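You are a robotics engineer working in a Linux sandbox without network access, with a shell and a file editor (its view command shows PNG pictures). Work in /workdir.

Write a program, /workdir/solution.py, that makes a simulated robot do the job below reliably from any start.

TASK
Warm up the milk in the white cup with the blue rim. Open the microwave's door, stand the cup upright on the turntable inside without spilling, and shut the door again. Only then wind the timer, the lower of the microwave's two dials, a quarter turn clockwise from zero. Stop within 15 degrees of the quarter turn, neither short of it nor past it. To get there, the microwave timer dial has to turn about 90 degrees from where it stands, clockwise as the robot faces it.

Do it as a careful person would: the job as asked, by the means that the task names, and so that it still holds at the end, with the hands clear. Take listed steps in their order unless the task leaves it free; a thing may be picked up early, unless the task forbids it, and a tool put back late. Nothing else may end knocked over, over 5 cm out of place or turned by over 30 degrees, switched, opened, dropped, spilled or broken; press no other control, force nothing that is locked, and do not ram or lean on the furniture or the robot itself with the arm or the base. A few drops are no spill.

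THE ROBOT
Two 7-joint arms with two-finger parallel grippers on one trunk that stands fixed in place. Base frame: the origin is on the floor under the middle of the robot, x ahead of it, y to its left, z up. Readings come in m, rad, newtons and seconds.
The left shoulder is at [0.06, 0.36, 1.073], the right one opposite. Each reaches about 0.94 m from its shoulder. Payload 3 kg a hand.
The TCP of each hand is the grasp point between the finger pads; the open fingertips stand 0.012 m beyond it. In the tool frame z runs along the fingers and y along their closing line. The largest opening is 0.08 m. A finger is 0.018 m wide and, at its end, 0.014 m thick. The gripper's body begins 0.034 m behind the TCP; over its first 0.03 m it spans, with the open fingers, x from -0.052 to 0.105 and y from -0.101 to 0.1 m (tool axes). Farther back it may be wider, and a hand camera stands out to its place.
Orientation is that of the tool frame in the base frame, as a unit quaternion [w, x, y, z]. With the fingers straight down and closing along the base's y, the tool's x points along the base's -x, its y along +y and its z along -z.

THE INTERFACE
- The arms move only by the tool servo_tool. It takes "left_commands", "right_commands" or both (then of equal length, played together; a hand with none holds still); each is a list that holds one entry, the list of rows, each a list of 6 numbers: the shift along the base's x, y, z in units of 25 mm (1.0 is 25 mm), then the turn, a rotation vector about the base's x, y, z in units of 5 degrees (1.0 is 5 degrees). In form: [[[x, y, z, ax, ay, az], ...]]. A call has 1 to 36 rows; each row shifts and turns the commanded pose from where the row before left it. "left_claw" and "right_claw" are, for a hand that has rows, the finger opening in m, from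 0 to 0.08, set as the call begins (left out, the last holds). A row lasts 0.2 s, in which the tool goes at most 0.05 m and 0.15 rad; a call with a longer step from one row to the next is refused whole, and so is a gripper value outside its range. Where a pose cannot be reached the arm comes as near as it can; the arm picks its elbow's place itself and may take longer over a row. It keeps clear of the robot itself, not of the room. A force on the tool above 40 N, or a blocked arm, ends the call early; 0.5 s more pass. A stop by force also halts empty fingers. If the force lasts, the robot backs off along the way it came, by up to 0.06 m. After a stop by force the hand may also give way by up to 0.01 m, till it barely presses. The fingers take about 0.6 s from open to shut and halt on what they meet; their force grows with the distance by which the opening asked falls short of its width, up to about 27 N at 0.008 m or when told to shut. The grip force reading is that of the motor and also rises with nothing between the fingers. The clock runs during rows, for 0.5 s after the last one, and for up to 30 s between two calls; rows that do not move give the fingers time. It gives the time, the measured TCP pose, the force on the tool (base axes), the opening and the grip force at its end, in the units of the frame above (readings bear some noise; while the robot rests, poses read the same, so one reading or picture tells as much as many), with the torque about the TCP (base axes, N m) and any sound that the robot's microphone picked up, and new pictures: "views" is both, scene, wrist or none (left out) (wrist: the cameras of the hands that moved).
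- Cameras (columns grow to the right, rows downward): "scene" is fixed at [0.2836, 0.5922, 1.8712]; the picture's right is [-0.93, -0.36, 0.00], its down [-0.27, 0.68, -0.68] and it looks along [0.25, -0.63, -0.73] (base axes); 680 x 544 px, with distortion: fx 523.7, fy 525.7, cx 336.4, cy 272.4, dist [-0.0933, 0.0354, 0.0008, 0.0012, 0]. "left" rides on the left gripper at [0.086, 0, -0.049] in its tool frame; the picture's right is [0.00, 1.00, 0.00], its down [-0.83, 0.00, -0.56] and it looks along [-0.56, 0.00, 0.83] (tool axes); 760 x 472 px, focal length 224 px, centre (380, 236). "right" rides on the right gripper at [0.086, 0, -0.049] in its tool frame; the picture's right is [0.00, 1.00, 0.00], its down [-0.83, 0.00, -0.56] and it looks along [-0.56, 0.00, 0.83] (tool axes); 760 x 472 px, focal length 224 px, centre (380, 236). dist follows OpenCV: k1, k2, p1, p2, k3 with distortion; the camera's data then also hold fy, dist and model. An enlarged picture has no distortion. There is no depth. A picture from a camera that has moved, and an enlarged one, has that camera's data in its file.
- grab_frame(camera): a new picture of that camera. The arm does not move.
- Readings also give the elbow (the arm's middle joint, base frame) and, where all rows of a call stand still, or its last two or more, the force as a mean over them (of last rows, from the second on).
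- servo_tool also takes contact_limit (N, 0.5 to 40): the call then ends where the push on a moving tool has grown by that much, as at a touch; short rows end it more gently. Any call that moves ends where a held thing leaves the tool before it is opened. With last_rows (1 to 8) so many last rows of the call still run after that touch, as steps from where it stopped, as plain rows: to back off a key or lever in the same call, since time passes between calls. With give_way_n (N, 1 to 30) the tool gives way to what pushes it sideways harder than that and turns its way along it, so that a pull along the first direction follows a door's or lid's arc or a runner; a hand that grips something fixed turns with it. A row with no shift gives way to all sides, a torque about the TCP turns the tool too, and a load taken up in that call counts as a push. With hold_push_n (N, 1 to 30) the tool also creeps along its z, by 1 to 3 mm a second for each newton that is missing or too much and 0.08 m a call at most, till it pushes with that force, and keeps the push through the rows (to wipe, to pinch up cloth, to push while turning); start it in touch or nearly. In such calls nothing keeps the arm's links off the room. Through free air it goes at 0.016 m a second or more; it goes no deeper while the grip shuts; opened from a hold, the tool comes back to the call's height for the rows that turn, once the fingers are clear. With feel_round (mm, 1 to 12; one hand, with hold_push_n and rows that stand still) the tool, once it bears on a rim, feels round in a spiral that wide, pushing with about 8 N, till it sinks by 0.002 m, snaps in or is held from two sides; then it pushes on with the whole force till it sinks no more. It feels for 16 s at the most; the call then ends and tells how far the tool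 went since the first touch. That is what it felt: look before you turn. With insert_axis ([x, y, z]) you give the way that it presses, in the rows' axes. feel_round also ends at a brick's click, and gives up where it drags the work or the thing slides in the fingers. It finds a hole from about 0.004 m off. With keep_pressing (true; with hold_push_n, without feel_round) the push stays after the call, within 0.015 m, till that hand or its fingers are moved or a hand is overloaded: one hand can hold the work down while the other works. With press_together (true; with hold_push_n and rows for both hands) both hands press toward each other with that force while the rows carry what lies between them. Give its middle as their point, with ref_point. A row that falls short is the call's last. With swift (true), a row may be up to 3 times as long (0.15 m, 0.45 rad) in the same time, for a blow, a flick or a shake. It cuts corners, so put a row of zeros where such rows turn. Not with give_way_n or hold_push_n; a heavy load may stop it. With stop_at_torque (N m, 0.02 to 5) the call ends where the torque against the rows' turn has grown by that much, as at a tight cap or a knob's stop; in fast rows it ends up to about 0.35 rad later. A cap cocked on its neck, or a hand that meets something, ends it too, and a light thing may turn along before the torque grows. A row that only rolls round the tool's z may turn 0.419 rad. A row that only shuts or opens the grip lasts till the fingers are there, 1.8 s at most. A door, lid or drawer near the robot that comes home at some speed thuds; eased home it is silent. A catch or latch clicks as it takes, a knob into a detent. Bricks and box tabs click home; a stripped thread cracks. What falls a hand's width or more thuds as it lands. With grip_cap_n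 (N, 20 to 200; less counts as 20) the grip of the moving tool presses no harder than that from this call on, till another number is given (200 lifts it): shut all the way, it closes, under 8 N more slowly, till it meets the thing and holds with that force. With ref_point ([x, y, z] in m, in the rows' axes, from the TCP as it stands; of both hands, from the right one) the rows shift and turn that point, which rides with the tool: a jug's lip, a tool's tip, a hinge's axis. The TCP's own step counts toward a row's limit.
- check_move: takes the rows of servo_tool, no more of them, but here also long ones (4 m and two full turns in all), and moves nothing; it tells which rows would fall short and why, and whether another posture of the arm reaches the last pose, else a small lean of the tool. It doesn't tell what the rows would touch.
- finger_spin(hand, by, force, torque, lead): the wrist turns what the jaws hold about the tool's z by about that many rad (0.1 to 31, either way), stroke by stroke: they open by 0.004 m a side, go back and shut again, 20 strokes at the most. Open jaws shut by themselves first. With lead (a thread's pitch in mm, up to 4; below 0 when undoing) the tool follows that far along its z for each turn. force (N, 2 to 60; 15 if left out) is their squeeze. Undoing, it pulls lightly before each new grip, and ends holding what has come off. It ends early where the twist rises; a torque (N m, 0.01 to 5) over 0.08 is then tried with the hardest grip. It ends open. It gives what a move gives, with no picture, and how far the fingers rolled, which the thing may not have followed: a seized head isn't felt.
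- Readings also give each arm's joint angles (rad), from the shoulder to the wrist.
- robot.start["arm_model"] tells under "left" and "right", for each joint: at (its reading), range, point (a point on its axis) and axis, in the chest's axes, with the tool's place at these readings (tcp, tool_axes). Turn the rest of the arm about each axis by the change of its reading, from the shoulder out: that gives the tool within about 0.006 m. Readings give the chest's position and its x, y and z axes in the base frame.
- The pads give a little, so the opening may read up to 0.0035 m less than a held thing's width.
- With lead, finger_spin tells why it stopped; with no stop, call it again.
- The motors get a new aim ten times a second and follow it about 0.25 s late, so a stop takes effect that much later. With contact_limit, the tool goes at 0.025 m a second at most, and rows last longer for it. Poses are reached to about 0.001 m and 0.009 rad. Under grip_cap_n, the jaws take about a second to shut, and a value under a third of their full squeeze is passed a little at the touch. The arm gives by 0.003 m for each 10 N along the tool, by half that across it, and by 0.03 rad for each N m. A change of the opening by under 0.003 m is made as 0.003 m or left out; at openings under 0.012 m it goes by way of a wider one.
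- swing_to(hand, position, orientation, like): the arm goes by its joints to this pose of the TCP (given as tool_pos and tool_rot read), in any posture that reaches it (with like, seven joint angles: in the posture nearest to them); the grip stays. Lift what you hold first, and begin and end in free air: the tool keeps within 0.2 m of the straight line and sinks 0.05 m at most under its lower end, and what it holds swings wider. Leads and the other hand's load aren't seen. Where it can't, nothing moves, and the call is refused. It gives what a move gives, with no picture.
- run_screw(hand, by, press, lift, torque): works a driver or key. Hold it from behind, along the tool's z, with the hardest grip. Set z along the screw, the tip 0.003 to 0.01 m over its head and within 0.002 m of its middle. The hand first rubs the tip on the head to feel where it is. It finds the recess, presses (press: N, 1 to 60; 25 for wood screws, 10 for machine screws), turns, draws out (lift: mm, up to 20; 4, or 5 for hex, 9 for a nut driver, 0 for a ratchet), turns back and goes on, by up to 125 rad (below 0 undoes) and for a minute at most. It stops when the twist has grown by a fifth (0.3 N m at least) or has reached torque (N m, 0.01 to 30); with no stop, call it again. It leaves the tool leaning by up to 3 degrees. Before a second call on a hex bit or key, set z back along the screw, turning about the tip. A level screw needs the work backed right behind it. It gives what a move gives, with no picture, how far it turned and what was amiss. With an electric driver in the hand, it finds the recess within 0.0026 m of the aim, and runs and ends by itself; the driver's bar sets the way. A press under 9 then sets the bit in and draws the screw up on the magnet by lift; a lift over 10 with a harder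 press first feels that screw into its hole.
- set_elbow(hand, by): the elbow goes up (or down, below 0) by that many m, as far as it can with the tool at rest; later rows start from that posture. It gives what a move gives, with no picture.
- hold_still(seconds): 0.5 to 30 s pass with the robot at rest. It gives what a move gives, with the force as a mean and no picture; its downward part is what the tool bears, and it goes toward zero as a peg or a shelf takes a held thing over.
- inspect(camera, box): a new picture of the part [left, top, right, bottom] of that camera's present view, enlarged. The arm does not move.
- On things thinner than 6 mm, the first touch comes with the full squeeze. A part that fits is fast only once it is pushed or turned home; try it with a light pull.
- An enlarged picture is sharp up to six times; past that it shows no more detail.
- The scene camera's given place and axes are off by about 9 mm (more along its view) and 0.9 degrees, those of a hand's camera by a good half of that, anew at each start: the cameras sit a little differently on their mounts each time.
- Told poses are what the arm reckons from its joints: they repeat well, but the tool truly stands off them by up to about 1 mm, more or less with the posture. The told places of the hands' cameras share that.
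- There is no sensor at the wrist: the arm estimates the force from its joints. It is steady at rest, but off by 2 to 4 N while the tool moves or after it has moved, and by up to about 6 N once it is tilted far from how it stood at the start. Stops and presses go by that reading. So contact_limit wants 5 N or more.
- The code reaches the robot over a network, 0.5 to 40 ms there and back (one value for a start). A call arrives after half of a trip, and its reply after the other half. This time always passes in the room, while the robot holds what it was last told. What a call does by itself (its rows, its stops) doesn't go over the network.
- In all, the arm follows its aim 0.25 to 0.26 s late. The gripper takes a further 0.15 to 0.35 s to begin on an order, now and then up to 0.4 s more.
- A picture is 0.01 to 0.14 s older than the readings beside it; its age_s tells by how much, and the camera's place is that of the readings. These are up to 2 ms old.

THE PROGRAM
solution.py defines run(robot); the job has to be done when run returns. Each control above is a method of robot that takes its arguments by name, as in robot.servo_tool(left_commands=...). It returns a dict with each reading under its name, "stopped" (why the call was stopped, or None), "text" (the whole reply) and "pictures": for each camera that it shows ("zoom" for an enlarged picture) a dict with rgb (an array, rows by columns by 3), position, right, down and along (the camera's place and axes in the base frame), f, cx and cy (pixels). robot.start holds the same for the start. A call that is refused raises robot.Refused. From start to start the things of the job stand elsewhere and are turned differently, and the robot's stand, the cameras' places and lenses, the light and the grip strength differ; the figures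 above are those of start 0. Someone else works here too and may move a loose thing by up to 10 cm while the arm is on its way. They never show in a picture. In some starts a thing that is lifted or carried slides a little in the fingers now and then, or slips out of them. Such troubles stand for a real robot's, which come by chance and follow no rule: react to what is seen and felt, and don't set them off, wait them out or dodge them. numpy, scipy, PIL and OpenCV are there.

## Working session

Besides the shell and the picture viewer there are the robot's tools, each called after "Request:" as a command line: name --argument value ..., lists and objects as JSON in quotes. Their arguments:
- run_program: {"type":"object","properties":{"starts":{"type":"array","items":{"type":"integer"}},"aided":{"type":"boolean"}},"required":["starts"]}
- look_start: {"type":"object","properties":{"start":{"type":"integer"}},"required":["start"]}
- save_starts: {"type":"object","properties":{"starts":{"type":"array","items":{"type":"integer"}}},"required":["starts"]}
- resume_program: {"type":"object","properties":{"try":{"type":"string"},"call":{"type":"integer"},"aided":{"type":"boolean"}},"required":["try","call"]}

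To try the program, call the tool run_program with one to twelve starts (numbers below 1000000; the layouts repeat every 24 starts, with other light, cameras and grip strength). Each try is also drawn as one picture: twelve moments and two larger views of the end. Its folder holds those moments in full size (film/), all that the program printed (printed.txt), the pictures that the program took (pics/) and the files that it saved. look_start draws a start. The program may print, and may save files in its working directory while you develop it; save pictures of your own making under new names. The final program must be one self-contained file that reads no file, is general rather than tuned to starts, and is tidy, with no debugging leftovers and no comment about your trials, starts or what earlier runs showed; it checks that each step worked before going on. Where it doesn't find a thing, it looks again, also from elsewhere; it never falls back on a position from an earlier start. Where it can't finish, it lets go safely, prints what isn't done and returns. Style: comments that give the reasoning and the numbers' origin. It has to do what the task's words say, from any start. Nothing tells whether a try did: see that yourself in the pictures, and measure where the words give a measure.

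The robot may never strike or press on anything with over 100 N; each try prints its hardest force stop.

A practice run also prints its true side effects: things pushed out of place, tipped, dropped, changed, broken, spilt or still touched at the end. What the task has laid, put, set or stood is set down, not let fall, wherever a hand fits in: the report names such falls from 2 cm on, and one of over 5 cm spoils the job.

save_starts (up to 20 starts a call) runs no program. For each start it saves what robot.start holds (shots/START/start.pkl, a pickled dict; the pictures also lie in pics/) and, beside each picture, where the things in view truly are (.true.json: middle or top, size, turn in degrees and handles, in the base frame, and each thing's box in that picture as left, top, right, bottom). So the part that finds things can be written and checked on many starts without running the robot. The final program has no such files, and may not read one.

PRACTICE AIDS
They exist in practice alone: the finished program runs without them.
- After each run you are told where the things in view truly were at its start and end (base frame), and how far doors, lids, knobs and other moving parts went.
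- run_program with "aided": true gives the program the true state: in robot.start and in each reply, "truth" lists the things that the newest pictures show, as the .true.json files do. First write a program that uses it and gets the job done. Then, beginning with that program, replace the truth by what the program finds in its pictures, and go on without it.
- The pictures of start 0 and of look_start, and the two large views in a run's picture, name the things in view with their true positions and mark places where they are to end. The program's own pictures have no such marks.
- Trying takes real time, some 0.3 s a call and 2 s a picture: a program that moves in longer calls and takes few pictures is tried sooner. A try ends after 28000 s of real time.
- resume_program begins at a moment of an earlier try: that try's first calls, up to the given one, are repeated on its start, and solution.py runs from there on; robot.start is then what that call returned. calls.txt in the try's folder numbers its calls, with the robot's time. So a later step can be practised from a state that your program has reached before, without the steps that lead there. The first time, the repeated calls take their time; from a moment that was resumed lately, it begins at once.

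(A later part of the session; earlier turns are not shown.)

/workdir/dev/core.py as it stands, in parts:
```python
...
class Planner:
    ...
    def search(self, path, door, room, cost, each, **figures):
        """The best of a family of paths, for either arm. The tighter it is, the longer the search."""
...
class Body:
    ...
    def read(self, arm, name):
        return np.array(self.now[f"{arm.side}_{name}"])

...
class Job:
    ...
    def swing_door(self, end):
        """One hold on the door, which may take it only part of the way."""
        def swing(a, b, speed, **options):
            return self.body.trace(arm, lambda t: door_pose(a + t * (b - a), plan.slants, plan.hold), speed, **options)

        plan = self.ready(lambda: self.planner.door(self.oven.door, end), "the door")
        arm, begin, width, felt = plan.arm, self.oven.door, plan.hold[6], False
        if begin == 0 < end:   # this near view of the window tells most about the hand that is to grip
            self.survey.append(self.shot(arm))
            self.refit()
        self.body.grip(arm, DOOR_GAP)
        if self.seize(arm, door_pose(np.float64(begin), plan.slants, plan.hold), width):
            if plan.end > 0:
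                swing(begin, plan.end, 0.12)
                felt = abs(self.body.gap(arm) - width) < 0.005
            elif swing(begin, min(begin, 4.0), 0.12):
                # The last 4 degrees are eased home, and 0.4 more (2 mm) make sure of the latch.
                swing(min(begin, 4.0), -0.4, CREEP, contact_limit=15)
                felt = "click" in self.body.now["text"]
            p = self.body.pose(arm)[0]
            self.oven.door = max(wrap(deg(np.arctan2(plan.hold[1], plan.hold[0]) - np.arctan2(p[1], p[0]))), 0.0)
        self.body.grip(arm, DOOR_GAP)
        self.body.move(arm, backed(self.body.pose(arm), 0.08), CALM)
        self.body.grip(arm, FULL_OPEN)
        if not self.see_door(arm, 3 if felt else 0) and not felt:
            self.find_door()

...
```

Request:
run_program --starts '[58,60,61,62,66,67,68,69,70,71,73,74]' --aided true

```text
start 58: the program ran to its end; ended at 299 s after 172 calls; force stops 0; side effects: none; picture: runs/017_start58/film.png
truly, at the start (base frame, m): microwave door middle [0.706, -0.054, 1.001], turned to 0.0 degrees (shut 0.0, open 100.0); coffee cup middle [0.854, -0.164, 1.16], turned 147.0 degrees; microwave timer dial middle [0.678, -0.284, 0.957], turned to 0.0 degrees (shut 0.0, open 300.0); microwave power dial middle [0.678, -0.284, 1.054], turned to 180.0 degrees (shut 0.0, open 180.0); savory drawer middle [0.933, -0.397, 1.34], slid to 0.0 (shut 0.0, open 0.117); allspice drawer middle [0.933, -0.275, 1.34], slid to 0.0 (shut 0.0, open 0.117); dinner plate middle [0.937, -0.47, 1.437], turned -178.0 degrees; dinner plate middle [0.937, -0.471, 1.446], turned 179.0 degrees; cinnamon drawer middle [0.933, -0.397, 1.245], slid to 0.0 (shut 0.0, open 0.117); dinner plate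 middle [0.939, -0.471, 1.455], turned 177.0 degrees; lovage drawer middle [0.933, -0.519, 1.34], slid to 0.0 (shut 0.0, open 0.117); cloves drawer middle [0.933, -0.275, 1.245], slid to 0.0 (shut 0.0, open 0.117); cake plate middle [0.928, -0.206, 1.437], turned 180.0 degrees; cake plate middle [0.929, -0.205, 1.428], turned -178.0 degrees; cake plate middle [0.927, -0.205, 1.446], turned -179.0 degrees; cake plate middle [0.929, -0.205, 1.455], turned 180.0 degrees
truly, at the end (base frame, m): microwave door middle [0.706, -0.054, 1.001], turned to -0.0 degrees (shut 0.0, open 100.0); coffee cup middle [0.871, -0.077, 0.942], turned 129.0 degrees; microwave timer dial middle [0.678, -0.284, 0.957], turned to 89.4 degrees (shut 0.0, open 300.0)
truly, parts that move: microwave door turns from 0 (shut) to 100 (open) degrees: 0 at the start, 0 to 99.4 on the way, -0 at the end; microwave timer dial turns from 0 (shut) to 300 (open) degrees: 0 at the start, 0 to 92.6 on the way, 89.4 at the end; microwave power dial turns from 0 (shut) to 180 (open) degrees: 180 at the start, 180 to 180 on the way, 180 at the end; savory drawer slides from 0 (shut) to 117 (open) mm: 0 at the start, 0 to 0 on the way, 0 at the end; allspice drawer slides from 0 (shut) to 117 (open) mm: 0 at the start, 0 to 0 on the way, 0 at the end; cinnamon drawer slides from 0 (shut) to 117 (open) mm: 0 at the start, 0 to 0 on the way, 0 at the end; lovage drawer slides from 0 (shut) to 117 (open) mm: 0 at the start, 0 to 0 on the way, 0 at the end; cloves drawer slides from 0 (shut) to 117 (open) mm: 0 at the start, 0 to 0 on the way, 0 at the end
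   TRAVEL FAILED
   dial seen 92.0 contrast 7.77 true 91.7
      reach left  t 298.8 [-1.154 -0.351 -0.037  2.002 -0.01   1.7   -0.288] astray 0.005 cpu 0.4
The milk is in the microwave, the door is shut and the timer is wound.

start 60: the program ran to its end; ended at 295 s after 170 calls; force stops 0; side effects: none; picture: runs/017_start60/film.png
truly, at the start (base frame, m): microwave door middle [0.706, 0.046, 1.001], turned to 0.0 degrees (shut 0.0, open 100.0); coffee cup middle [0.764, 0.04, 1.16], turned 142.0 degrees; microwave timer dial middle [0.678, -0.184, 0.957], turned to 0.0 degrees (shut 0.0, open 300.0); microwave power dial middle [0.678, -0.184, 1.054], turned to 180.0 degrees (shut 0.0, open 180.0)
truly, at the end (base frame, m): microwave door middle [0.706, 0.046, 1.001], turned to 0.0 degrees (shut 0.0, open 100.0); coffee cup middle [0.87, 0.021, 0.942], turned -96.0 degrees; microwave timer dial middle [0.678, -0.184, 0.957], turned to 88.0 degrees (shut 0.0, open 300.0)
truly, parts that move: microwave door turns from 0 (shut) to 100 (open) degrees: 0 at the start, 0 to 99.5 on the way, 0 at the end; microwave timer dial turns from 0 (shut) to 300 (open) degrees: 0 at the start, 0 to 92.3 on the way, 88 at the end; microwave power dial turns from 0 (shut) to 180 (open) degrees: 180 at the start, 180 to 180 on the way, 180 at the end; pepper drawer slides from 0 (shut) to 117 (open) mm: 0 at the start, 0 to 0 on the way, 0 at the end; caraway drawer slides from 0 (shut) to 117 (open) mm: 0 at the start, 0 to 0 on the way, 0 at the end; fennel drawer slides from 0 (shut) to 117 (open) mm: 0 at the start, 0 to 0 on the way, 0 at the end; ginger drawer slides from 0 (shut) to 117 (open) mm: 0 at the start, 0 to 0 on the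 way, 0 at the end; nutmeg drawer slides from 0 (shut) to 117 (open) mm: 0 at the start, 0 to 0 on the way, 0 at the end
The milk is in the microwave, the door is shut and the timer is wound.

start 61: the program ran to its end; ended at 287 s after 164 calls; force stops 0; side effects: none; picture: runs/017_start61/film.png
truly, at the start (base frame, m): microwave door middle [0.706, -0.004, 1.001], turned to 0.0 degrees (shut 0.0, open 100.0); coffee cup middle [0.761, 0.064, 1.16], turned 133.0 degrees; microwave timer dial middle [0.678, -0.234, 0.957], turned to 0.0 degrees (shut 0.0, open 300.0)
truly, at the end (base frame, m): microwave door middle [0.706, -0.004, 1.001], turned to -0.0 degrees (shut 0.0, open 100.0); coffee cup middle [0.888, -0.015, 0.942], turned -7.0 degrees; microwave timer dial middle [0.678, -0.234, 0.957], turned to 87.1 degrees (shut 0.0, open 300.0)
truly, parts that move: microwave door turns from 0 (shut) to 100 (open) degrees: 0 at the start, 0 to 99.1 on the way, -0 at the end; microwave timer dial turns from 0 (shut) to 300 (open) degrees: 0 at the start, 0 to 92.1 on the way, 87.1 at the end; microwave power dial turns from 0 (shut) to 180 (open) degrees: 180 at the start, 180 to 180 on the way, 180 at the end; microwave turntable turns from 0 (shut) to 90 (open) degrees: 0 at the start, 0 to 907.5 on the way, 907.5 at the end; caraway drawer slides from 0 (shut) to 117 (open) mm: 0 at the start, 0 to 0 on the way, 0 at the end; nutmeg drawer slides from 0 (shut) to 117 (open) mm: 0 at the start, 0 to 0 on the way, 0 at the end; ginger drawer slides from 0 (shut) to 117 (open) mm: 0 at the start, 0 to 0 on the way, 0 at the end; paprika drawer slides from 0 (shut) to 117 (open) mm: 0 at the start, 0 to 0 on the way, 0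 at the end
The milk is in the microwave, the door is shut and the timer is wound.

start 62: the program ran to its end; ended at 256 s after 139 calls; force stops 0; side effects: none; picture: runs/017_start62/film.png
truly, at the start (base frame, m): microwave door middle [0.706, 0.046, 1.001], turned to 0.0 degrees (shut 0.0, open 100.0); coffee cup middle [0.763, 0.02, 1.16], turned -60.0 degrees; microwave timer dial middle [0.678, -0.184, 0.957], turned to 0.0 degrees (shut 0.0, open 300.0)
truly, at the end (base frame, m): microwave door middle [0.706, 0.046, 1.001], turned to 0.0 degrees (shut 0.0, open 100.0); coffee cup middle [0.857, 0.046, 0.942], turned 148.0 degrees; microwave timer dial middle [0.678, -0.184, 0.957], turned to 87.1 degrees (shut 0.0, open 300.0)
truly, parts that move: microwave door turns from 0 (shut) to 100 (open) degrees: 0 at the start, 0 to 99.1 on the way, 0 at the end; microwave timer dial turns from 0 (shut) to 300 (open) degrees: 0 at the start, 0 to 90.9 on the way, 87.1 at the end; microwave power dial turns from 0 (shut) to 180 (open) degrees: 180 at the start, 180 to 180 on the way, 180 at the end; fennel drawer slides from 0 (shut) to 117 (open) mm: 0 at the start, 0 to 0 on the way, 0 at the end; pepper drawer slides from 0 (shut) to 117 (open) mm: 0 at the start, 0 to 0 on the way, 0 at the end; ginger drawer slides from 0 (shut) to 117 (open) mm: 0 at the start, 0 to 0 on the way, 0 at the end; caraway drawer slides from 0 (shut) to 117 (open) mm: 0 at the start, 0 to 0 on the way, 0 at the end; nutmeg drawer slides from 0 (shut) to 117 (open) mm: 0 at the start, 0 to 0 on the way, 0 at the end
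The milk is in the microwave, the door is shut and the timer is wound.

start 66: the program ran to its end; ended at 230 s after 166 calls; force stops 0; side effects: spare cup tipped; spilled 60 ml or g; spare cup was dropped, not set down; something was spilt; coffee cup was let fall 27 cm into its place; picture: runs/017_start66/film.png
truly, at the start (base frame, m): microwave door middle [0.706, 0.046, 1.001], turned to 0.0 degrees (shut 0.0, open 100.0); coffee cup middle [0.779, -0.01, 1.16], turned -154.0 degrees; microwave timer dial middle [0.678, -0.184, 0.957], turned to 0.0 degrees (shut 0.0, open 300.0); microwave power dial middle [0.678, -0.184, 1.054], turned to 180.0 degrees (shut 0.0, open 180.0)
truly, at the end (base frame, m): microwave door middle [0.52, 0.232, 1.001], turned to 99.2 degrees (shut 0.0, open 100.0); coffee cup middle [0.69, 0.147, 0.885], turned 73.0 degrees; microwave plate top [0.872, 0.037, 0.912], turned -90.0 degrees; microwave timer dial middle [0.678, -0.184, 0.957], turned to 0.0 degrees (shut 0.0, open 300.0)
truly, parts that move: microwave door turns from 0 (shut) to 100 (open) degrees: 0 at the start, 0 to 99.2 on the way, 99.2 at the end; microwave timer dial turns from 0 (shut) to 300 (open) degrees: 0 at the start, 0 to 0 on the way, 0 at the end; microwave power dial turns from 0 (shut) to 180 (open) degrees: 180 at the start, 180 to 180 on the way, 180 at the end; caraway drawer slides from 0 (shut) to 117 (open) mm: 0 at the start, 0 to 0 on the way, 0 at the end; ginger drawer slides from 0 (shut) to 117 (open) mm: 0 at the start, 0 to 0 on the way, 0 at the end; pepper drawer slides from 0 (shut) to 117 (open) mm: 0 at the start, 0 to 0 on the way, 0 at the end; fennel drawer slides from 0 (shut) to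 117 (open) mm: 0 at the start, 0 to 0 on the way, 0 at the end; nutmeg drawer slides from 0 (shut) to 117 (open) mm: 0 at the start, 0 to 0 on the way, 0 at the end
      play 14 t 168.9 right [-0.0488 -0.2202  1.1869] F [-0.2, -0.7, 1.3] T [0.22, -0.01, -0.33] gap 0.0056 0.2 STOP stopped in row 11 (right hand): t
   TRACE FAILED
   cup seen [ 0.114 -0.18   0.912] share 0.00 err [121.1 -92.4] elev 24 dist 0.29 n 441 true head 73 tilt 88 # 50
Stopped: the cup is not seen standing on the microwave or in it. Not done: stand the cup on the turntable, shut the door, wind the timer.
      reach right  t 230.2 [-1.155 -0.351 -0.037  2.002 -0.009  1.702 -0.29 ] astray 0.005 cpu 0.5

start 67: the program ran to its end; ended at 269 s after 149 calls; force stops 0; side effects: none; picture: runs/017_start67/film.png
truly, at the start (base frame, m): microwave door middle [0.706, -0.004, 1.001], turned to 0.0 degrees (shut 0.0, open 100.0); coffee cup middle [0.823, -0.261, 1.16], turned -5.0 degrees; microwave timer dial middle [0.678, -0.234, 0.957], turned to 0.0 degrees (shut 0.0, open 300.0)
truly, at the end (base frame, m): microwave door middle [0.706, -0.004, 1.001], turned to -0.0 degrees (shut 0.0, open 100.0); coffee cup middle [0.857, -0.019, 0.942], turned -160.0 degrees; microwave timer dial middle [0.678, -0.234, 0.957], turned to 87.6 degrees (shut 0.0, open 300.0)
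truly, parts that move: microwave door turns from 0 (shut) to 100 (open) degrees: 0 at the start, 0 to 99.5 on the way, -0 at the end; microwave timer dial turns from 0 (shut) to 300 (open) degrees: 0 at the start, 0 to 91.4 on the way, 87.6 at the end; microwave power dial turns from 0 (shut) to 180 (open) degrees: 180 at the start, 180 to 180 on the way, 180 at the end; pepper drawer slides from 0 (shut) to 117 (open) mm: 0 at the start, 0 to 0 on the way, 0 at the end; caraway drawer slides from 0 (shut) to 117 (open) mm: 0 at the start, 0 to 0 on the way, 0 at the end; fennel drawer slides from 0 (shut) to 117 (open) mm: 0 at the start, 0 to 0 on the way, 0 at the end; ginger drawer slides from 0 (shut) to 117 (open) mm: 0 at the start, 0 to 0 on the way, 0 at the end; nutmeg drawer slides from 0 (shut) to 117 (open) mm: 0 at the start, 0 to 0 on the way, 0 at the end
The milk is in the microwave, the door is shut and the timer is wound.

start 68: the program ran to its end; ended at 295 s after 174 calls; force stops 0; side effects: none; picture: runs/017_start68/film.png
truly, at the start (base frame, m): microwave door middle [0.756, 0.096, 1.001], turned to 0.0 degrees (shut 0.0, open 100.0); coffee cup middle [0.879, -0.109, 1.16], turned -118.0 degrees; microwave timer dial middle [0.728, -0.134, 0.957], turned to 0.0 degrees (shut 0.0, open 300.0); microwave power dial middle [0.728, -0.134, 1.054], turned to 180.0 degrees (shut 0.0, open 180.0)
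truly, at the end (base frame, m): microwave door middle [0.756, 0.096, 1.001], turned to 0.0 degrees (shut 0.0, open 100.0); coffee cup middle [0.937, 0.079, 0.942], turned 61.0 degrees; microwave timer dial middle [0.728, -0.134, 0.957], turned to 88.3 degrees (shut 0.0, open 300.0)
truly, parts that move: microwave door turns from 0 (shut) to 100 (open) degrees: 0 at the start, 0 to 99.1 on the way, 0 at the end; microwave timer dial turns from 0 (shut) to 300 (open) degrees: 0 at the start, 0 to 91.6 on the way, 88.3 at the end; microwave power dial turns from 0 (shut) to 180 (open) degrees: 180 at the start, 180 to 180 on the way, 180 at the end; caraway drawer slides from 0 (shut) to 117 (open) mm: 0 at the start, 0 to 0 on the way, 0 at the end; nutmeg drawer slides from 0 (shut) to 117 (open) mm: 0 at the start, 0 to 0 on the way, 0 at the end; ginger drawer slides from 0 (shut) to 117 (open) mm: 0 at the start, 0 to 0 on the way, 0 at the end; paprika drawer slides from 0 (shut) to 117 (open) mm: 0 at the start, 0 to 0 on the way, 0 at the end; pepper drawer slides from 0 (shut) to 117 (open) mm: 0 at the start, 0 to 0 on the way, 0 at the end
   TRACE FAILED
   dial seen 91.0 contrast 8.26 true 90.7
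      reach left  t 294.8 [-1.154 -0.351 -0.038  2.002 -0.005  1.698 -0.286] astray 0.005 cpu 0.5
The milk is in the microwave, the door is shut and the timer is wound.

start 69: the program ran to its end; ended at 280 s after 169 calls; force stops 0; side effects: none; picture: runs/017_start69/film.png
truly, at the start (base frame, m): microwave door middle [0.756, 0.096, 1.001], turned to 0.0 degrees (shut 0.0, open 100.0); coffee cup middle [0.822, 0.019, 1.16], turned 158.0 degrees; microwave plate top [0.922, 0.087, 0.912], turned -90.0 degrees; microwave timer dial middle [0.728, -0.134, 0.957], turned to 0.0 degrees (shut 0.0, open 300.0)
truly, at the end (base frame, m): microwave door middle [0.756, 0.096, 1.001], turned to 0.0 degrees (shut 0.0, open 100.0); coffee cup middle [0.922, 0.062, 0.942], turned -155.0 degrees; microwave timer dial middle [0.728, -0.134, 0.957], turned to 88.8 degrees (shut 0.0, open 300.0)
truly, parts that move: microwave door turns from 0 (shut) to 100 (open) degrees: 0 at the start, 0 to 99.5 on the way, 0 at the end; microwave timer dial turns from 0 (shut) to 300 (open) degrees: 0 at the start, 0 to 92.4 on the way, 88.8 at the end; microwave power dial turns from 0 (shut) to 180 (open) degrees: 180 at the start, 180 to 180 on the way, 180 at the end; caraway drawer slides from 0 (shut) to 117 (open) mm: 0 at the start, 0 to 0 on the way, 0 at the end; nutmeg drawer slides from 0 (shut) to 117 (open) mm: 0 at the start, 0 to 0 on the way, 0 at the end; cloves drawer slides from 0 (shut) to 117 (open) mm: 0 at the start, 0 to 0 on the way, 0 at the end; microwave turntable turns from 0 (shut) to 90 (open) degrees: 0 at the start, 0 to 900.9 on the way, 900.9 at the end; pepper drawer slides from 0 (shut) to 117 (open) mm: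 0 at the start, 0 to 0 on the way, 0 at the end
The milk is in the microwave, the door is shut and the timer is wound.

start 70: the program ran to its end; ended at 254 s after 136 calls; force stops 0; side effects: none; picture: runs/017_start70/film.png
truly, at the start (base frame, m): microwave door middle [0.756, -0.004, 1.001], turned to 0.0 degrees (shut 0.0, open 100.0); coffee cup middle [0.81, -0.053, 1.16], turned 35.0 degrees; microwave timer dial middle [0.728, -0.234, 0.957], turned to 0.0 degrees (shut 0.0, open 300.0)
truly, at the end (base frame, m): microwave door middle [0.756, -0.004, 1.001], turned to -0.0 degrees (shut 0.0, open 100.0); coffee cup middle [0.907, -0.02, 0.942], turned -150.0 degrees; microwave timer dial middle [0.728, -0.234, 0.957], turned to 88.8 degrees (shut 0.0, open 300.0)
truly, parts that move: microwave door turns from 0 (shut) to 100 (open) degrees: 0 at the start, 0 to 99.2 on the way, -0 at the end; microwave timer dial turns from 0 (shut) to 300 (open) degrees: 0 at the start, 0 to 92.3 on the way, 88.8 at the end; microwave power dial turns from 0 (shut) to 180 (open) degrees: 180 at the start, 180 to 180 on the way, 180 at the end; pepper drawer slides from 0 (shut) to 117 (open) mm: 0 at the start, 0 to 0 on the way, 0 at the end; caraway drawer slides from 0 (shut) to 117 (open) mm: 0 at the start, 0 to 0 on the way, 0 at the end; fennel drawer slides from 0 (shut) to 117 (open) mm: 0 at the start, 0 to 0 on the way, 0 at the end; ginger drawer slides from 0 (shut) to 117 (open) mm: 0 at the start, 0 to 0 on the way, 0 at the end; nutmeg drawer slides from 0 (shut) to 117 (open) mm: 0 at the start, 0 to 0 on the way, 0 at the end
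The milk is in the microwave, the door is shut and the timer is wound.

start 71: the program ran to its end; ended at 303 s after 176 calls; force stops 0; side effects: none; picture: runs/017_start71/film.png
truly, at the start (base frame, m): microwave door middle [0.706, -0.054, 1.001], turned to 0.0 degrees (shut 0.0, open 100.0); coffee cup middle [0.875, -0.207, 1.16], turned -87.0 degrees; microwave timer dial middle [0.678, -0.284, 0.957], turned to 0.0 degrees (shut 0.0, open 300.0); microwave power dial middle [0.678, -0.284, 1.054], turned to 180.0 degrees (shut 0.0, open 180.0)
truly, at the end (base frame, m): microwave door middle [0.706, -0.054, 1.001], turned to 0.0 degrees (shut 0.0, open 100.0); coffee cup middle [0.856, -0.059, 0.942], turned 161.0 degrees; microwave timer dial middle [0.678, -0.284, 0.957], turned to 88.3 degrees (shut 0.0, open 300.0)
truly, parts that move: microwave door turns from 0 (shut) to 100 (open) degrees: 0 at the start, 0 to 99.2 on the way, 0 at the end; microwave timer dial turns from 0 (shut) to 300 (open) degrees: 0 at the start, 0 to 92.3 on the way, 88.3 at the end; microwave power dial turns from 0 (shut) to 180 (open) degrees: 180 at the start, 180 to 180 on the way, 180 at the end; microwave turntable turns from 0 (shut) to 90 (open) degrees: 0 at the start, 0 to 901.9 on the way, 901.9 at the end; pepper drawer slides from 0 (shut) to 117 (open) mm: 0 at the start, 0 to 0 on the way, 0 at the end; fennel drawer slides from 0 (shut) to 117 (open) mm: 0 at the start, 0 to 0 on the way, 0 at the end; caraway drawer slides from 0 (shut) to 117 (open) mm: 0 at the start, 0 to 0 on the way, 0 at the end; cinnamon drawer slides from 0 (shut) to 117 (open) mm: 0 at the start, 0 to 0 on the way, 0 at the end
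The milk is in the microwave, the door is shut and the timer is wound.

start 73: the program ran to its end; ended at 383 s after 242 calls; force stops 0; side effects: none; picture: runs/017_start73/film.png
truly, at the start (base frame, m): microwave door middle [0.749, 0.108, 1.001], turned to 0.0 degrees (shut 0.0, open 100.0); coffee cup middle [0.806, 0.176, 1.16], turned -94.0 degrees; microwave timer dial middle [0.892, -0.074, 0.957], turned to 0.0 degrees (shut 0.0, open 300.0)
truly, at the end (base frame, m): microwave door middle [0.749, 0.108, 1.001], turned to -0.0 degrees (shut 0.0, open 100.0); coffee cup middle [0.939, 0.195, 0.942], turned -78.0 degrees; microwave timer dial middle [0.892, -0.074, 0.957], turned to 89.8 degrees (shut 0.0, open 300.0); hand brush middle [0.424, 0.721, 0.924], turned -135.0 degrees; lighter trigger middle [0.26, 0.91, 0.91], slid to -0.0 (shut 0.0, open 0.005); stick lighter middle [0.232, 0.882, 0.895], turned -135.0 degrees; poker middle [0.358, 0.806, 0.893], turned -132.0 degrees; kindling stick middle [0.148, 0.982, 0.893], turned -138.0 degrees; kindling stick middle [0.115, 1.012, 0.893], turned -137.0 degrees
truly, parts that move: microwave door turns from 0 (shut) to 100 (open) degrees: 0 at the start, 0 to 99 on the way, -0 at the end; microwave timer dial turns from 0 (shut) to 300 (open) degrees: 0 at the start, 0 to 92.9 on the way, 89.8 at the end; fennel drawer slides from 0 (shut) to 117 (open) mm: 0 at the start, 0 to 0 on the way, 0 at the end; pepper drawer slides from 0 (shut) to 117 (open) mm: 0 at the start, 0 to 0 on the way, 0 at the end; ginger drawer slides from 0 (shut) to 117 (open) mm: 0 at the start, 0 to 0 on the way, 0 at the end; caraway drawer slides from 0 (shut) to 117 (open)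 mm: 0 at the start, 0 to 0 on the way, 0 at the end; microwave power dial turns from 0 (shut) to 180 (open) degrees: 180 at the start, 180 to 180 on the way, 180 at the end; nutmeg drawer slides from 0 (shut) to 117 (open) mm: 0 at the start, 0 to 0 on the way, 0 at the end
      HOP FAILED 0.07 right [-1.121  0.075  1.477  2.244  2.115  0.614 -0.243] [-0.0716  0.0046  0.4074  2.2571  2.1245  0.6761 -0.2016] None
   TRACE FAILED
   dial seen 92.0 contrast 9.70 true 92.0
      reach right  t 383.1 [-1.157 -0.349 -0.035  1.998 -0.012  1.7   -0.29 ] astray 0.004 cpu 0.0
The milk is in the microwave, the door is shut and the timer is wound.

start 74: the program ran to its end; ended at 242 s after 137 calls; force stops 0; side effects: none; picture: runs/017_start74/film.png
truly, at the start (base frame, m): microwave door middle [0.706, 0.246, 1.001], turned to 0.0 degrees (shut 0.0, open 100.0); coffee cup middle [0.819, 0.07, 1.16], turned 81.0 degrees; microwave timer dial middle [0.678, 0.016, 0.957], turned to 0.0 degrees (shut 0.0, open 300.0); microwave power dial middle [0.678, 0.016, 1.054], turned to 180.0 degrees (shut 0.0, open 180.0)
truly, at the end (base frame, m): microwave door middle [0.706, 0.246, 1.001], turned to -0.0 degrees (shut 0.0, open 100.0); coffee cup middle [0.834, 0.203, 0.942], turned 168.0 degrees; microwave timer dial middle [0.678, 0.016, 0.957], turned to 89.4 degrees (shut 0.0, open 300.0)
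truly, parts that move: microwave door turns from 0 (shut) to 100 (open) degrees: 0 at the start, 0 to 99.1 on the way, -0 at the end; microwave timer dial turns from 0 (shut) to 300 (open) degrees: 0 at the start, 0 to 92.6 on the way, 89.4 at the end; microwave power dial turns from 0 (shut) to 180 (open) degrees: 180 at the start, 180 to 180 on the way, 180 at the end; mace drawer slides from 0 (shut) to 117 (open) mm: 0 at the start, 0 to 0 on the way, 0 at the end; bay drawer slides from 0 (shut) to 117 (open) mm: 0 at the start, 0 to 0 on the way, 0 at the end; lovage drawer slides from 0 (shut) to 117 (open) mm: 0 at the start, 0 to 0 on the way, 0 at the end; anise drawer slides from 0 (shut) to 117 (open) mm: 0 at the start, 0 to 0 on the way, 0 at the end; vanilla drawer slides from 0 (shut) to 117 (open) mm: 0 at the start, 0 to 0 on the way, 0 at the end
   TRACE FAILED
   dial seen 92.0 contrast 6.13 true 91.7
      reach left  t 242.5 [-1.159 -0.354 -0.035  2.004 -0.009  1.696 -0.288] astray 0.005 cpu 0.4
The milk is in the microwave, the door is shut and the timer is wound.
```

```bash
cd /workdir; python dev/sum.py '017_*'
```

```text
017_start58 oven 1.2mm -0.05 Fmax 5 t 298.8 do:L0.96 ca:- st:R1.00 ca:R0.97 ca:R0.99 do:L1.12 di:L1.40
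       TRAVEL FAILED
017_start60 oven 1.5mm 0.03 Fmax 7 t 295.0 do:L0.96 ca:- st:L1.41 ca:R0.99 do:L1.47 di:L1.40
       found (([ 0.0822, -0.1869,  1.13  ]), (142.0)) true (([ 0.0853, -0.1893,  1.1296]), 142, 0)
       found (([ 0.0841, -0.2205,  1.13  ]), (82.0)) true (([ 0.0864, -0.2233,  1.1296]), 82, 0)
017_start61 oven 1.2mm 0.12 Fmax 13 t 287.1 do:L0.97 ca:- st:L1.41 ca:R0.96 do:L1.12 di:L1.40
017_start62 oven 0.7mm -0.15 Fmax 8 t 256.2 do:L0.93 ca:R0.99 do:L1.04 di:L1.40
017_start66 oven 1.3mm 0.02 Fmax 4 t 230.2 do:L0.93 ca:- st:R1.46 ca:R0.99
       play 14 t 168.9 right [-0.0488 -0.2202  1.1869] F [-0.2, -0.7, 1.3] T [0.22, -0.01, -0.33] gap 0.0056 0.2 STOP stopped in row 11 (right hand): the hel
       TRACE FAILED
       Stopped: the cup is not seen standing on the microwave or in it. Not done: stand the cup on the turntable, shut the door, wind the timer.
017_start67 oven 2.7mm 0.15 Fmax 9 t 268.5 do:L0.96 ca:R0.93 do:L1.57 di:L1.40
017_start68 oven 1.3mm -0.16 Fmax 7 t 294.8 do:L1.33 ca:- st:R1.04 ca:L0.93 do:L1.57 di:L1.40
       TRACE FAILED
017_start69 oven 1.7mm 0.02 Fmax 9 t 280.3 do:L1.35 ca:- st:L1.80 ca:L0.93 do:L1.62 di:L1.40
017_start70 oven 1.0mm -0.12 Fmax 12 t 253.7 do:L1.22 ca:R0.99 do:L1.12 di:L1.40
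017_start71 oven 1.3mm 0.0 Fmax 10 t 302.6 do:L0.96 ca:R0.44 st:R0.73 ca:R0.99 do:L1.12 di:L1.40
017_start73 oven 1.0mm -0.18 Fmax 6 t 383.1 do:R0.96 ca:- st:L1.86 ca:- st:L1.82 ca:- st:L1.41 ca:R0.99 do:R1.57 di:R1.40
       HOP FAILED 0.07 right [-1.121  0.075  1.477  2.244  2.115  0.614 -0.243] [-0.0716  0.0046  0.4074  2.2571  2.1245  0.6761 -0.2016] None
       found (([ 0.1111, -0.1532,  1.13  ]), (-140.0)) true (([ 0.1147, -0.1533,  1.1308]), -139, 0)
       TRACE FAILED
017_start74 oven 1.9mm 0.2 Fmax 5 t 242.5 do:L0.93 ca:L0.99 do:L1.28 di:L1.40
       TRACE FAILED
```

```bash
cd /workdir; n=$(grep -n "left the tool" runs/017_start66/log.txt | cut -d: -f1); sed 's/np.float64//g; s/array//g' runs/017_start66/log.txt | sed -n "$((n-16)),$((n+6))p" | cut -c1-420; grep -n "gap 0.06" runs/017_start66/log.txt | cut -c1-150 | head -8
```

```text
   cup seen [ 0.0859 -0.2191  1.13  ] share 0.95 err [-0.  -0.8] elev 52 dist 0.20 n 441 true head -88 tilt 0 # 27
      play 7 t 155.4 right [ 0.0111 -0.1763  1.1829] F [1.8, -0.6, 0.5] T [0.17, -0.06, -0.26] gap 0.0797 0.0  
   cup seen [ 0.0863 -0.2192  1.13  ] share 1.00 err [ 0.4 -0.9] elev 42 dist 0.15 n 441 true head -88 tilt 0 # 28
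      play 4 t 156.9 right [ 0.0385 -0.1926  1.18  ] F [0.3, -1.1, 0.1] T [0.13, -0.22, -0.12] gap 0.0797 0.0  
   cup seen [ 0.0859 -0.2185  1.13  ] share 1.00 err [ 0.  -0.2] elev 51 dist 0.12 n 441 true head -88 tilt 0 # 29
      play 6 t 158.7 right [ 0.08   -0.2158  1.1756] F [-0.6, -1.8, 0.0] T [0.21, -0.33, -0.11] gap 0.0797 0.0  
   cup seen [ 0.0859 -0.2186  1.13  ] share 0.97 err [ 0.  -0.3] elev 72 dist 0.10 n 441 true head -88 tilt 0 # 30
      play 6 t 161.0 right [ 0.0801 -0.2159  1.1758] F [-0.8, -2.1, -0.1] T [0.21, -0.33, -0.11] gap 0.0667 29.2  
take True
   hold [44.6  5.9] share 1.00 true [45.9  6.3] tilt 0 foot [ 0.0859 -0.2183  1.1299] # 31
      play 2 t 162.1 right [ 0.0806 -0.2163  1.1817] F [1.1, -1.1, -2.6] T [0.28, -0.3, -0.34] gap 0.0667 29.3  
   hold [44.5  5.5] share 1.00 true [45.8  6.5] tilt 0 foot [ 0.0869 -0.2183  1.1359] # 32
      play 2 t 163.2 right [ 0.0796 -0.2168  1.1824] F [1.4, -0.9, -2.2] T [0.31, -0.24, -0.38] gap 0.0667 29.0  
   hold [45.   5.8] share 1.00 true [46.5  6.7] tilt 0 foot [ 0.0859 -0.2193  1.1359] # 33
      play 10 t 165.9 right [ 0.0788 -0.2207  1.1863] F [0.8, -1.7, -2.1] T [0.37, -0.3, -0.32] gap 0.066 27.9  
   hold [45.8  7.5] share 0.88 true [47.4  7.5] tilt 2 foot [ 0.0865 -0.2201  1.1389] # 34
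      play 14 t 168.9 right [-0.0488 -0.2202  1.1869] F [-0.2, -0.7, 1.3] T [0.22, -0.01, -0.33] gap 0.0056 0.2 STOP stopped in row 11 (right hand): the held thing left the tool; the commanded pose is now the measured one ['heard: thud']
   TRACE FAILED
      play 6 t 170.6 right [-0.0961 -0.2124  1.1913] F [1.3, -1.0, 0.2] T [0.31, -0.11, -0.31] gap 0.0 22.7  
      play 4 t 171.9 right [-0.1275 -0.2065  1.1938] F [0.7, -1.7, -0.5] T [0.25, -0.29, -0.29] gap 0.0 22.2  
      play 7 t 173.9 right [-0.1425 -0.2038  1.2526] F [0.4, -1.1, 0.3] T [0.13, -0.15, -0.28] gap 0.0 22.8  
      play 6 t 176.2 right [-0.1425 -0.2038  1.2525] F [0.5, -1.1, 0.3] T [0.12, -0.17, -0.28] gap 0.08 0.1  
move_cup False t 176.2
52:      play 6 t 107.7 right [ 0.0967 -0.2201  1.1832] F [0.4, -0.6, 0.2] T [0.22, -0.17, -0.25] gap 0.0667 28.9  
55:      play 2 t 108.7 right [ 0.0966 -0.2197  1.1883] F [1.2, 0.2, -2.7] T [0.18, -0.22, -0.32] gap 0.0667 28.7  
57:      play 3 t 110.0 right [ 0.0819 -0.2198  1.1885] F [1.6, 0.5, -2.4] T [0.23, -0.01, -0.28] gap 0.0667 28.4  
59:      play 32 t 117.1 right [ 0.0824 -0.2238  1.1925] F [0.4, -0.5, -2.3] T [0.03, 0.0, -0.18] gap 0.0657 26.1  
61:      play 17 t 120.7 right [ 0.0819 -0.2236  1.184 ] F [0.7, -0.8, 0.3] T [0.15, 0.03, -0.2] gap 0.0657 25.9 STOP stopped in row 14 (right hand): 
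87:      play 6 t 161.0 right [ 0.0801 -0.2159  1.1758] F [-0.8, -2.1, -0.1] T [0.21, -0.33, -0.11] gap 0.0667 29.2  
90:      play 2 t 162.1 right [ 0.0806 -0.2163  1.1817] F [1.1, -1.1, -2.6] T [0.28, -0.3, -0.34] gap 0.0667 29.3  
92:      play 2 t 163.2 right [ 0.0796 -0.2168  1.1824] F [1.4, -0.9, -2.2] T [0.31, -0.24, -0.38] gap 0.0667 29.0  
```

View /workdir/runs/017_start66/film.png

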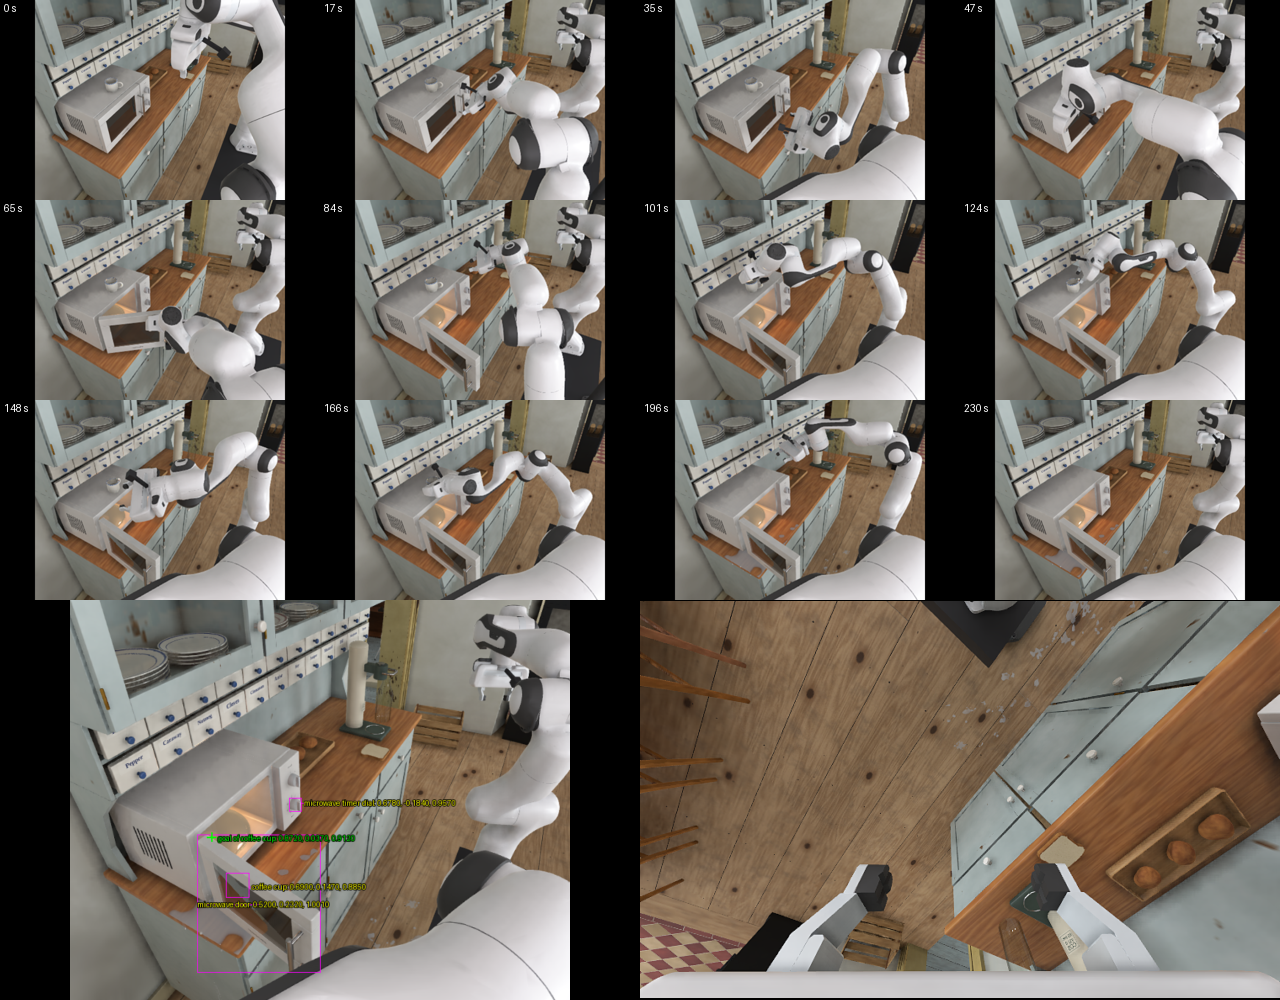

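```bash
cd /workdir; cat > dev/gr.py <<'EOF'
import sys,glob,re
for d in sorted(sum((glob.glob('/workdir/runs/'+a) for a in sys.argv[1:]),[])):
    L=open(d+'/log.txt').read().replace('np.float64','').replace('array','').split('\n'); on=False
    for i,x in enumerate(L):
        if x.startswith('plan carry') or x.startswith('plan stage') or x.startswith('plan onward'):
            if 'NONE' not in x: m=re.search(r'hold=\[\s*(\S+)\s+(\S+)\s+(\S+)',x); pl=x.split()[1][:2]+' p'+m.group(1)+m.group(3)[3:]
        if x.startswith('take True'):
            on=True; m=re.search(r't ([\d.]+).*gap (\S+) (\S+)',L[i-1]); t0=float(m.group(1)); out=['%s/%s'%(m.group(2)[3:],m.group(3))]
        elif on and 'play' in x:
            m=re.search(r't ([\d.]+).*gap (\S+) (\S+)',x)
            if float(m.group(2))>.075 or float(m.group(2))<.03: on=False; print(d.split('/')[-1][:3],d.split('start')[-1],pl,' '.join(out),'%.0fs'%(float(m.group(1))-t0),'LOST' if float(m.group(2))<.03 else '')
            else: out.append(m.group(2)[3:])
        elif on and x.startswith('   hold'):
            m=re.search(r'tilt (\S+)',x)
            if m.group(1) not in ('0','nan'): out[-1]+='(t%s)'%m.group(1)
EOF
python dev/gr.py '012_*' '016_*' '017_*' | cut -c1-170
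```

```text
012 48 st p52.53 669/42.2 669 669 669 669 669 16s 
012 48 ca p18.46 669/41.9 669 669 669(t1) 669(t1) 669(t1) 669(t1) 669(t1) 669(t1) 669 30s 
012 49 st p45.53 655/22.3 655 655 655 655 11s 
012 49 st p45.53 654/22.0 654 654 654 654 9s 
012 49 st p18.46 665/21.7 665 664 664 664 11s 
012 49 ca p26.43 65/22.2 65 65 65 65 65 65 65 65 65 29s 
012 50 ca p12.5 672/20.8 672 672 672 672 672 672 672 672 672 31s 
012 51 ca p18.46 67/35.5 67 67 67 67 67 67 67 67 67 31s 
012 52 ca p12.5 668/26.2 668 668 668 668 668 668 668 668 668 30s 
012 53 ca p18.46 668/44.1 668 668 668 668 668 668 668 668 668 31s 
012 54 ca p18.46 639/34.2 639 639 639 639 639 639 639 639 639 31s 
012 55 ca p18.46 641/27.6 641 641 641 641 641 641 641 641 641 28s 
012 56 ca p18.46 641/30.2 641 641 641(t1) 641(t1) 641(t1) 641 641 641(t1) 641 31s 
012 57 ca p12.5 659/25.8 659 659 659 659 659 659 659 659 659 31s 
012 58 st p20.62 643/38.9(t1) 643(t1) 643(t1) 643(t1) 643 15s 
012 59 ca p18.46 665/44.1 665 665 665 665 665 665 665 665 665 31s 
016 58 st p20.62 643/38.9(t1) 643(t1) 643(t1) 643(t1) 643 15s 
016 60 st p52.53 673/32.2 673 673 673 673 14s 
016 61 st p52.53 67/38.2 67 67 67 67 13s 
016 63 st p5.65 646/19.7(t1) 646(t1) 646(t1) 646(t1) 646 13s 
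016 63 ca p26.43 661/19.1 661 661 661 661 661 661 661 661 661 26s 
016 64 ca p18.46 656/20.3 656 656 656 656 656 656 656 656 656 28s 
016 65 st p52.53 657/24.4 657 657 657 657 13s 
016 65 ca p12.5 67/24.8 67 67 67 67 67 67 67 67 67 28s 
016 66 st p45.53 667/28.9 667(t1) 667(t1) 667 667 16s 
017 58 st p20.62 643/39.1(t2) 643(t2) 643(t2) 643(t1) 643 15s 
017 58 ca p18.46 667/38.6 667 667 667(t3) 667(t3) 667(t3) 667(t3) 667(t3) 667(t3) 667 30s 
017 60 st p52.53 673/31.8 673 673 673 673 14s 
017 60 ca p18.46 669/32.1 669 669 669 669 669 669 669 669 669 31s 
017 61 st p52.53 67/37.6 67 67 67 67 13s 
017 61 ca p12.5 667/37.7 667 667 667 667 667 667 667 667(t1) 667 28s 
017 62 ca p18.46 652/32.4 652 652 652 652 652 652 652 652 652 29s 
017 66 st p45.53 667/28.9 667 667(t1) 657(t1) 657 15s 
017 66 ca p18.46 667/29.2 667 667 66(t2) 8s LOST
017 67 ca p18.46 648/30.3 648 648 648 648 648 648 648 648 648 31s 
017 68 st p52.53 657/24.2 657 657 657 657 12s 
017 68 ca p26.43 661/23.4 661 661 661 661 661 661 661 661 661 29s 
017 69 st p45.53 66/23.2 66 66 66 66 13s 
017 69 ca p26.43 66/23.3 66 66 66 66 66 66 66 649(t2) 649 29s 
017 70 ca p18.46 64/35.0 64 64 64 64 64 64 64 64 64 30s 
017 71 st p5.65 672/42.3 672 672 672(t1) 672 17s 
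017 71 ca p18.46 668/41.9 668 668 668 668 668 668 668 668 668 27s 
017 73 st p45.53 655/27.0 655 655 655 655 15s 
017 73 st p45.53 673/27.1 673 673 673 673 14s 
017 73 st p52.53 67/26.9 67 67 67 67 11s 
017 73 ca p18.46 666/27.0 666 666 666 666 666 666 666 666 666 26s 
017 74 ca p18.46 669/26.0 669 669 669(t1) 669(t1) 669(t1) 669 669 669 669 30s 
```

```bash
cd /workdir
n=$(grep -n "TRAVEL FAILED" runs/017_start58/log.txt | cut -d: -f1); sed 's/np.float64//g; s/array//g' runs/017_start58/log.txt | sed -n "$((n-5)),$((n+44))p" | grep -v "cup seen" | cut -c1-170
```

```text
found (([ 0.0876, -0.181 ,  1.13  ]), (94.0)) true (([ 0.0879, -0.1835,  1.1297]), 94, 0)
plan carry right room 0.97 hold=[18.     0.     0.046  0.006] yaw=37.5 spot=[ 0.155 -0.181  0.912] spot_yaw=-10.0 gate_yaw=-10.0 cpu 1.0
      reach right  t 150.1 [-0.803  0.443  1.161  1.604 -2.457 -0.262 -1.161] astray 0.005 cpu 0.5
   TRAVEL FAILED
plan carry right room 0.99 hold=[18.     0.     0.046  0.006] yaw=37.5 spot=[ 0.158 -0.194  0.912] spot_yaw=-10.0 gate_yaw=-10.0 cpu 0.9
      set_elbow {'hand': 'right', 'by': -0.008991925418685875}
      reach right  t 156.1 [-1.065  0.77   1.529  1.899 -1.658  0.077 -2.274] astray 0.002 cpu 0.4
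      play 2 t 157.1 right [ 0.0076 -0.2427  1.2432] F [-1.4, -0.7, -1.5] T [-0.02, -0.16, -0.14] gap 0.08 0.2  
      play 7 t 159.1 right [ 0.0192 -0.2333  1.1832] F [-0.4, -2.9, -0.2] T [0.04, 0.03, 0.17] gap 0.08 0.0  
      play 4 t 160.5 right [ 0.0443 -0.2135  1.1801] F [0.4, -2.7, -1.1] T [0.06, -0.1, 0.19] gap 0.08 0.1  
      play 6 t 162.3 right [ 0.0826 -0.1852  1.1758] F [1.2, -2.0, -0.6] T [-0.06, -0.02, 0.16] gap 0.08 0.1  
      play 6 t 164.5 right [ 0.0826 -0.1851  1.176 ] F [1.3, -1.7, -0.6] T [-0.04, 0.03, 0.1] gap 0.0667 38.6  
take True
   hold [46.   4.7] share 0.88 true [46.3  5. ] tilt 0 foot [ 0.0869 -0.1825  1.1297] # 31
      play 2 t 165.6 right [ 0.0828 -0.1847  1.1817] F [1.2, -1.8, -3.4] T [-0.04, -0.07, 0.03] gap 0.0667 38.5  
   hold [45.8  4.8] share 0.90 true [46.   4.6] tilt 0 foot [ 0.0869 -0.1825  1.1357] # 32
      play 2 t 166.7 right [ 0.0794 -0.185   1.182 ] F [-1.0, -0.9, -3.2] T [-0.03, -0.07, -0.22] gap 0.0667 38.8  
   hold [45.5  5. ] share 0.95 true [46.3  5.1] tilt 0 foot [ 0.0839 -0.1825  1.1357] # 33
      play 22 t 171.7 right [ 0.0786 -0.2331  1.1856] F [1.0, -1.8, -3.8] T [-0.06, -0.09, 0.09] gap 0.0667 38.8  
   hold [47.2  5. ] share 0.90 true [49.9  3.7] tilt 3 foot [ 0.0819 -0.2352  1.1357] # 34
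      play 14 t 175.2 right [-0.0666 -0.2321  1.1875] F [-0.3, -2.8, -2.7] T [0.06, -0.15, 0.24] gap 0.0667 39.0  
   hold [48.2  4.9] share 0.72 true [49.8  3.9] tilt 3 foot [-0.0631 -0.2343  1.1377] # 35
      play 19 t 179.7 right [-0.0662 -0.2331  0.9716] F [0.2, -2.8, -1.1] T [0.04, 0.11, 0.21] gap 0.0667 39.0  
   hold [47.7  5. ] share 0.82 true [49.9  3.4] tilt 3 foot [-0.0631 -0.2343  0.9217] # 36
      play 12 t 182.7 right [ 0.018  -0.2082  0.9718] F [0.5, -4.3, -2.0] T [0.11, 0.02, 0.34] gap 0.0667 38.1  
   hold [48.3  4.7] share 0.75 true [50.1  3. ] tilt 3 foot [ 0.0209 -0.2093  0.9217] # 37
      play 13 t 186.0 right [ 0.103  -0.1843  0.972 ] F [0.0, -2.1, -3.5] T [-0.07, -0.08, 0.15] gap 0.0667 39.1  
   hold [47.7  5.1] share 0.72 true [50.3  3.2] tilt 3 foot [ 0.1059 -0.1862  0.9217] # 38
      play 8 t 188.3 right [ 0.1512 -0.1924  0.9714] F [1.3, -3.3, -3.7] T [-0.06, -0.01, 0.26] gap 0.0667 39.2  
   hold [47.   4.9] share 0.82 true [49.7  3.9] tilt 3 foot [ 0.1549 -0.1941  0.9217] # 39
      play 21 t 192.7 right [ 0.1513 -0.1926  0.9592] F [0.1, -1.3, -0.6] T [-0.03, -0.12, 0.21] gap 0.0667 38.7 STOP stopped in row 19 (right hand): the force on the too
      play 6 t 194.6 right [ 0.1513 -0.1926  0.9592] F [-0.3, -1.6, -0.6] T [-0.01, -0.05, 0.23] gap 0.0797 0.1  
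      play 3 t 195.7 right [ 0.1517 -0.1928  0.9719] F [1.3, -1.8, -1.9] T [0.04, -0.18, 0.14] gap 0.0797 0.0  
      play 6 t 197.4 right [ 0.1032 -0.1847  0.9717] F [2.4, -2.8, -1.6] T [0.04, -0.05, 0.15] gap 0.0797 0.1  
      play 9 t 200.0 right [ 0.0184 -0.2076  0.9719] F [3.5, -3.9, -1.5] T [-0.04, 0.07, 0.23] gap 0.0797 0.1  
      play 9 t 202.3 right [-0.0663 -0.2324  0.9717] F [1.4, -3.1, -1.2] T [-0.05, -0.02, 0.16] gap 0.0797 0.1  
      play 19 t 206.6 right [-0.0662 -0.2327  1.1871] F [1.1, -1.9, -2.6] T [-0.13, -0.18, 0.12] gap 0.0797 0.1  
move_cup True t 206.6
plan door left room 1.12 hold=[ -0.037  -0.317   1.074   0.     68.    180.      0.012] slants=[0. 0.] end=0.0 cpu 0.3
      reach right  t 214.2 [-1.168 -0.351 -0.026  1.998 -0.007  1.698 -0.288] astray 0.003 cpu 0.5
      reach left  t 219.6 [ 0.271 -0.682 -0.082  2.532  0.346  1.286 -1.621] astray 0.004 cpu 0.0
      play 6 t 222.5 left [-0.3022  0.1158  1.1486] F [0.3, -0.9, -0.4] T [0.37, 0.26, 0.0] gap 0.0458 0.2  
```

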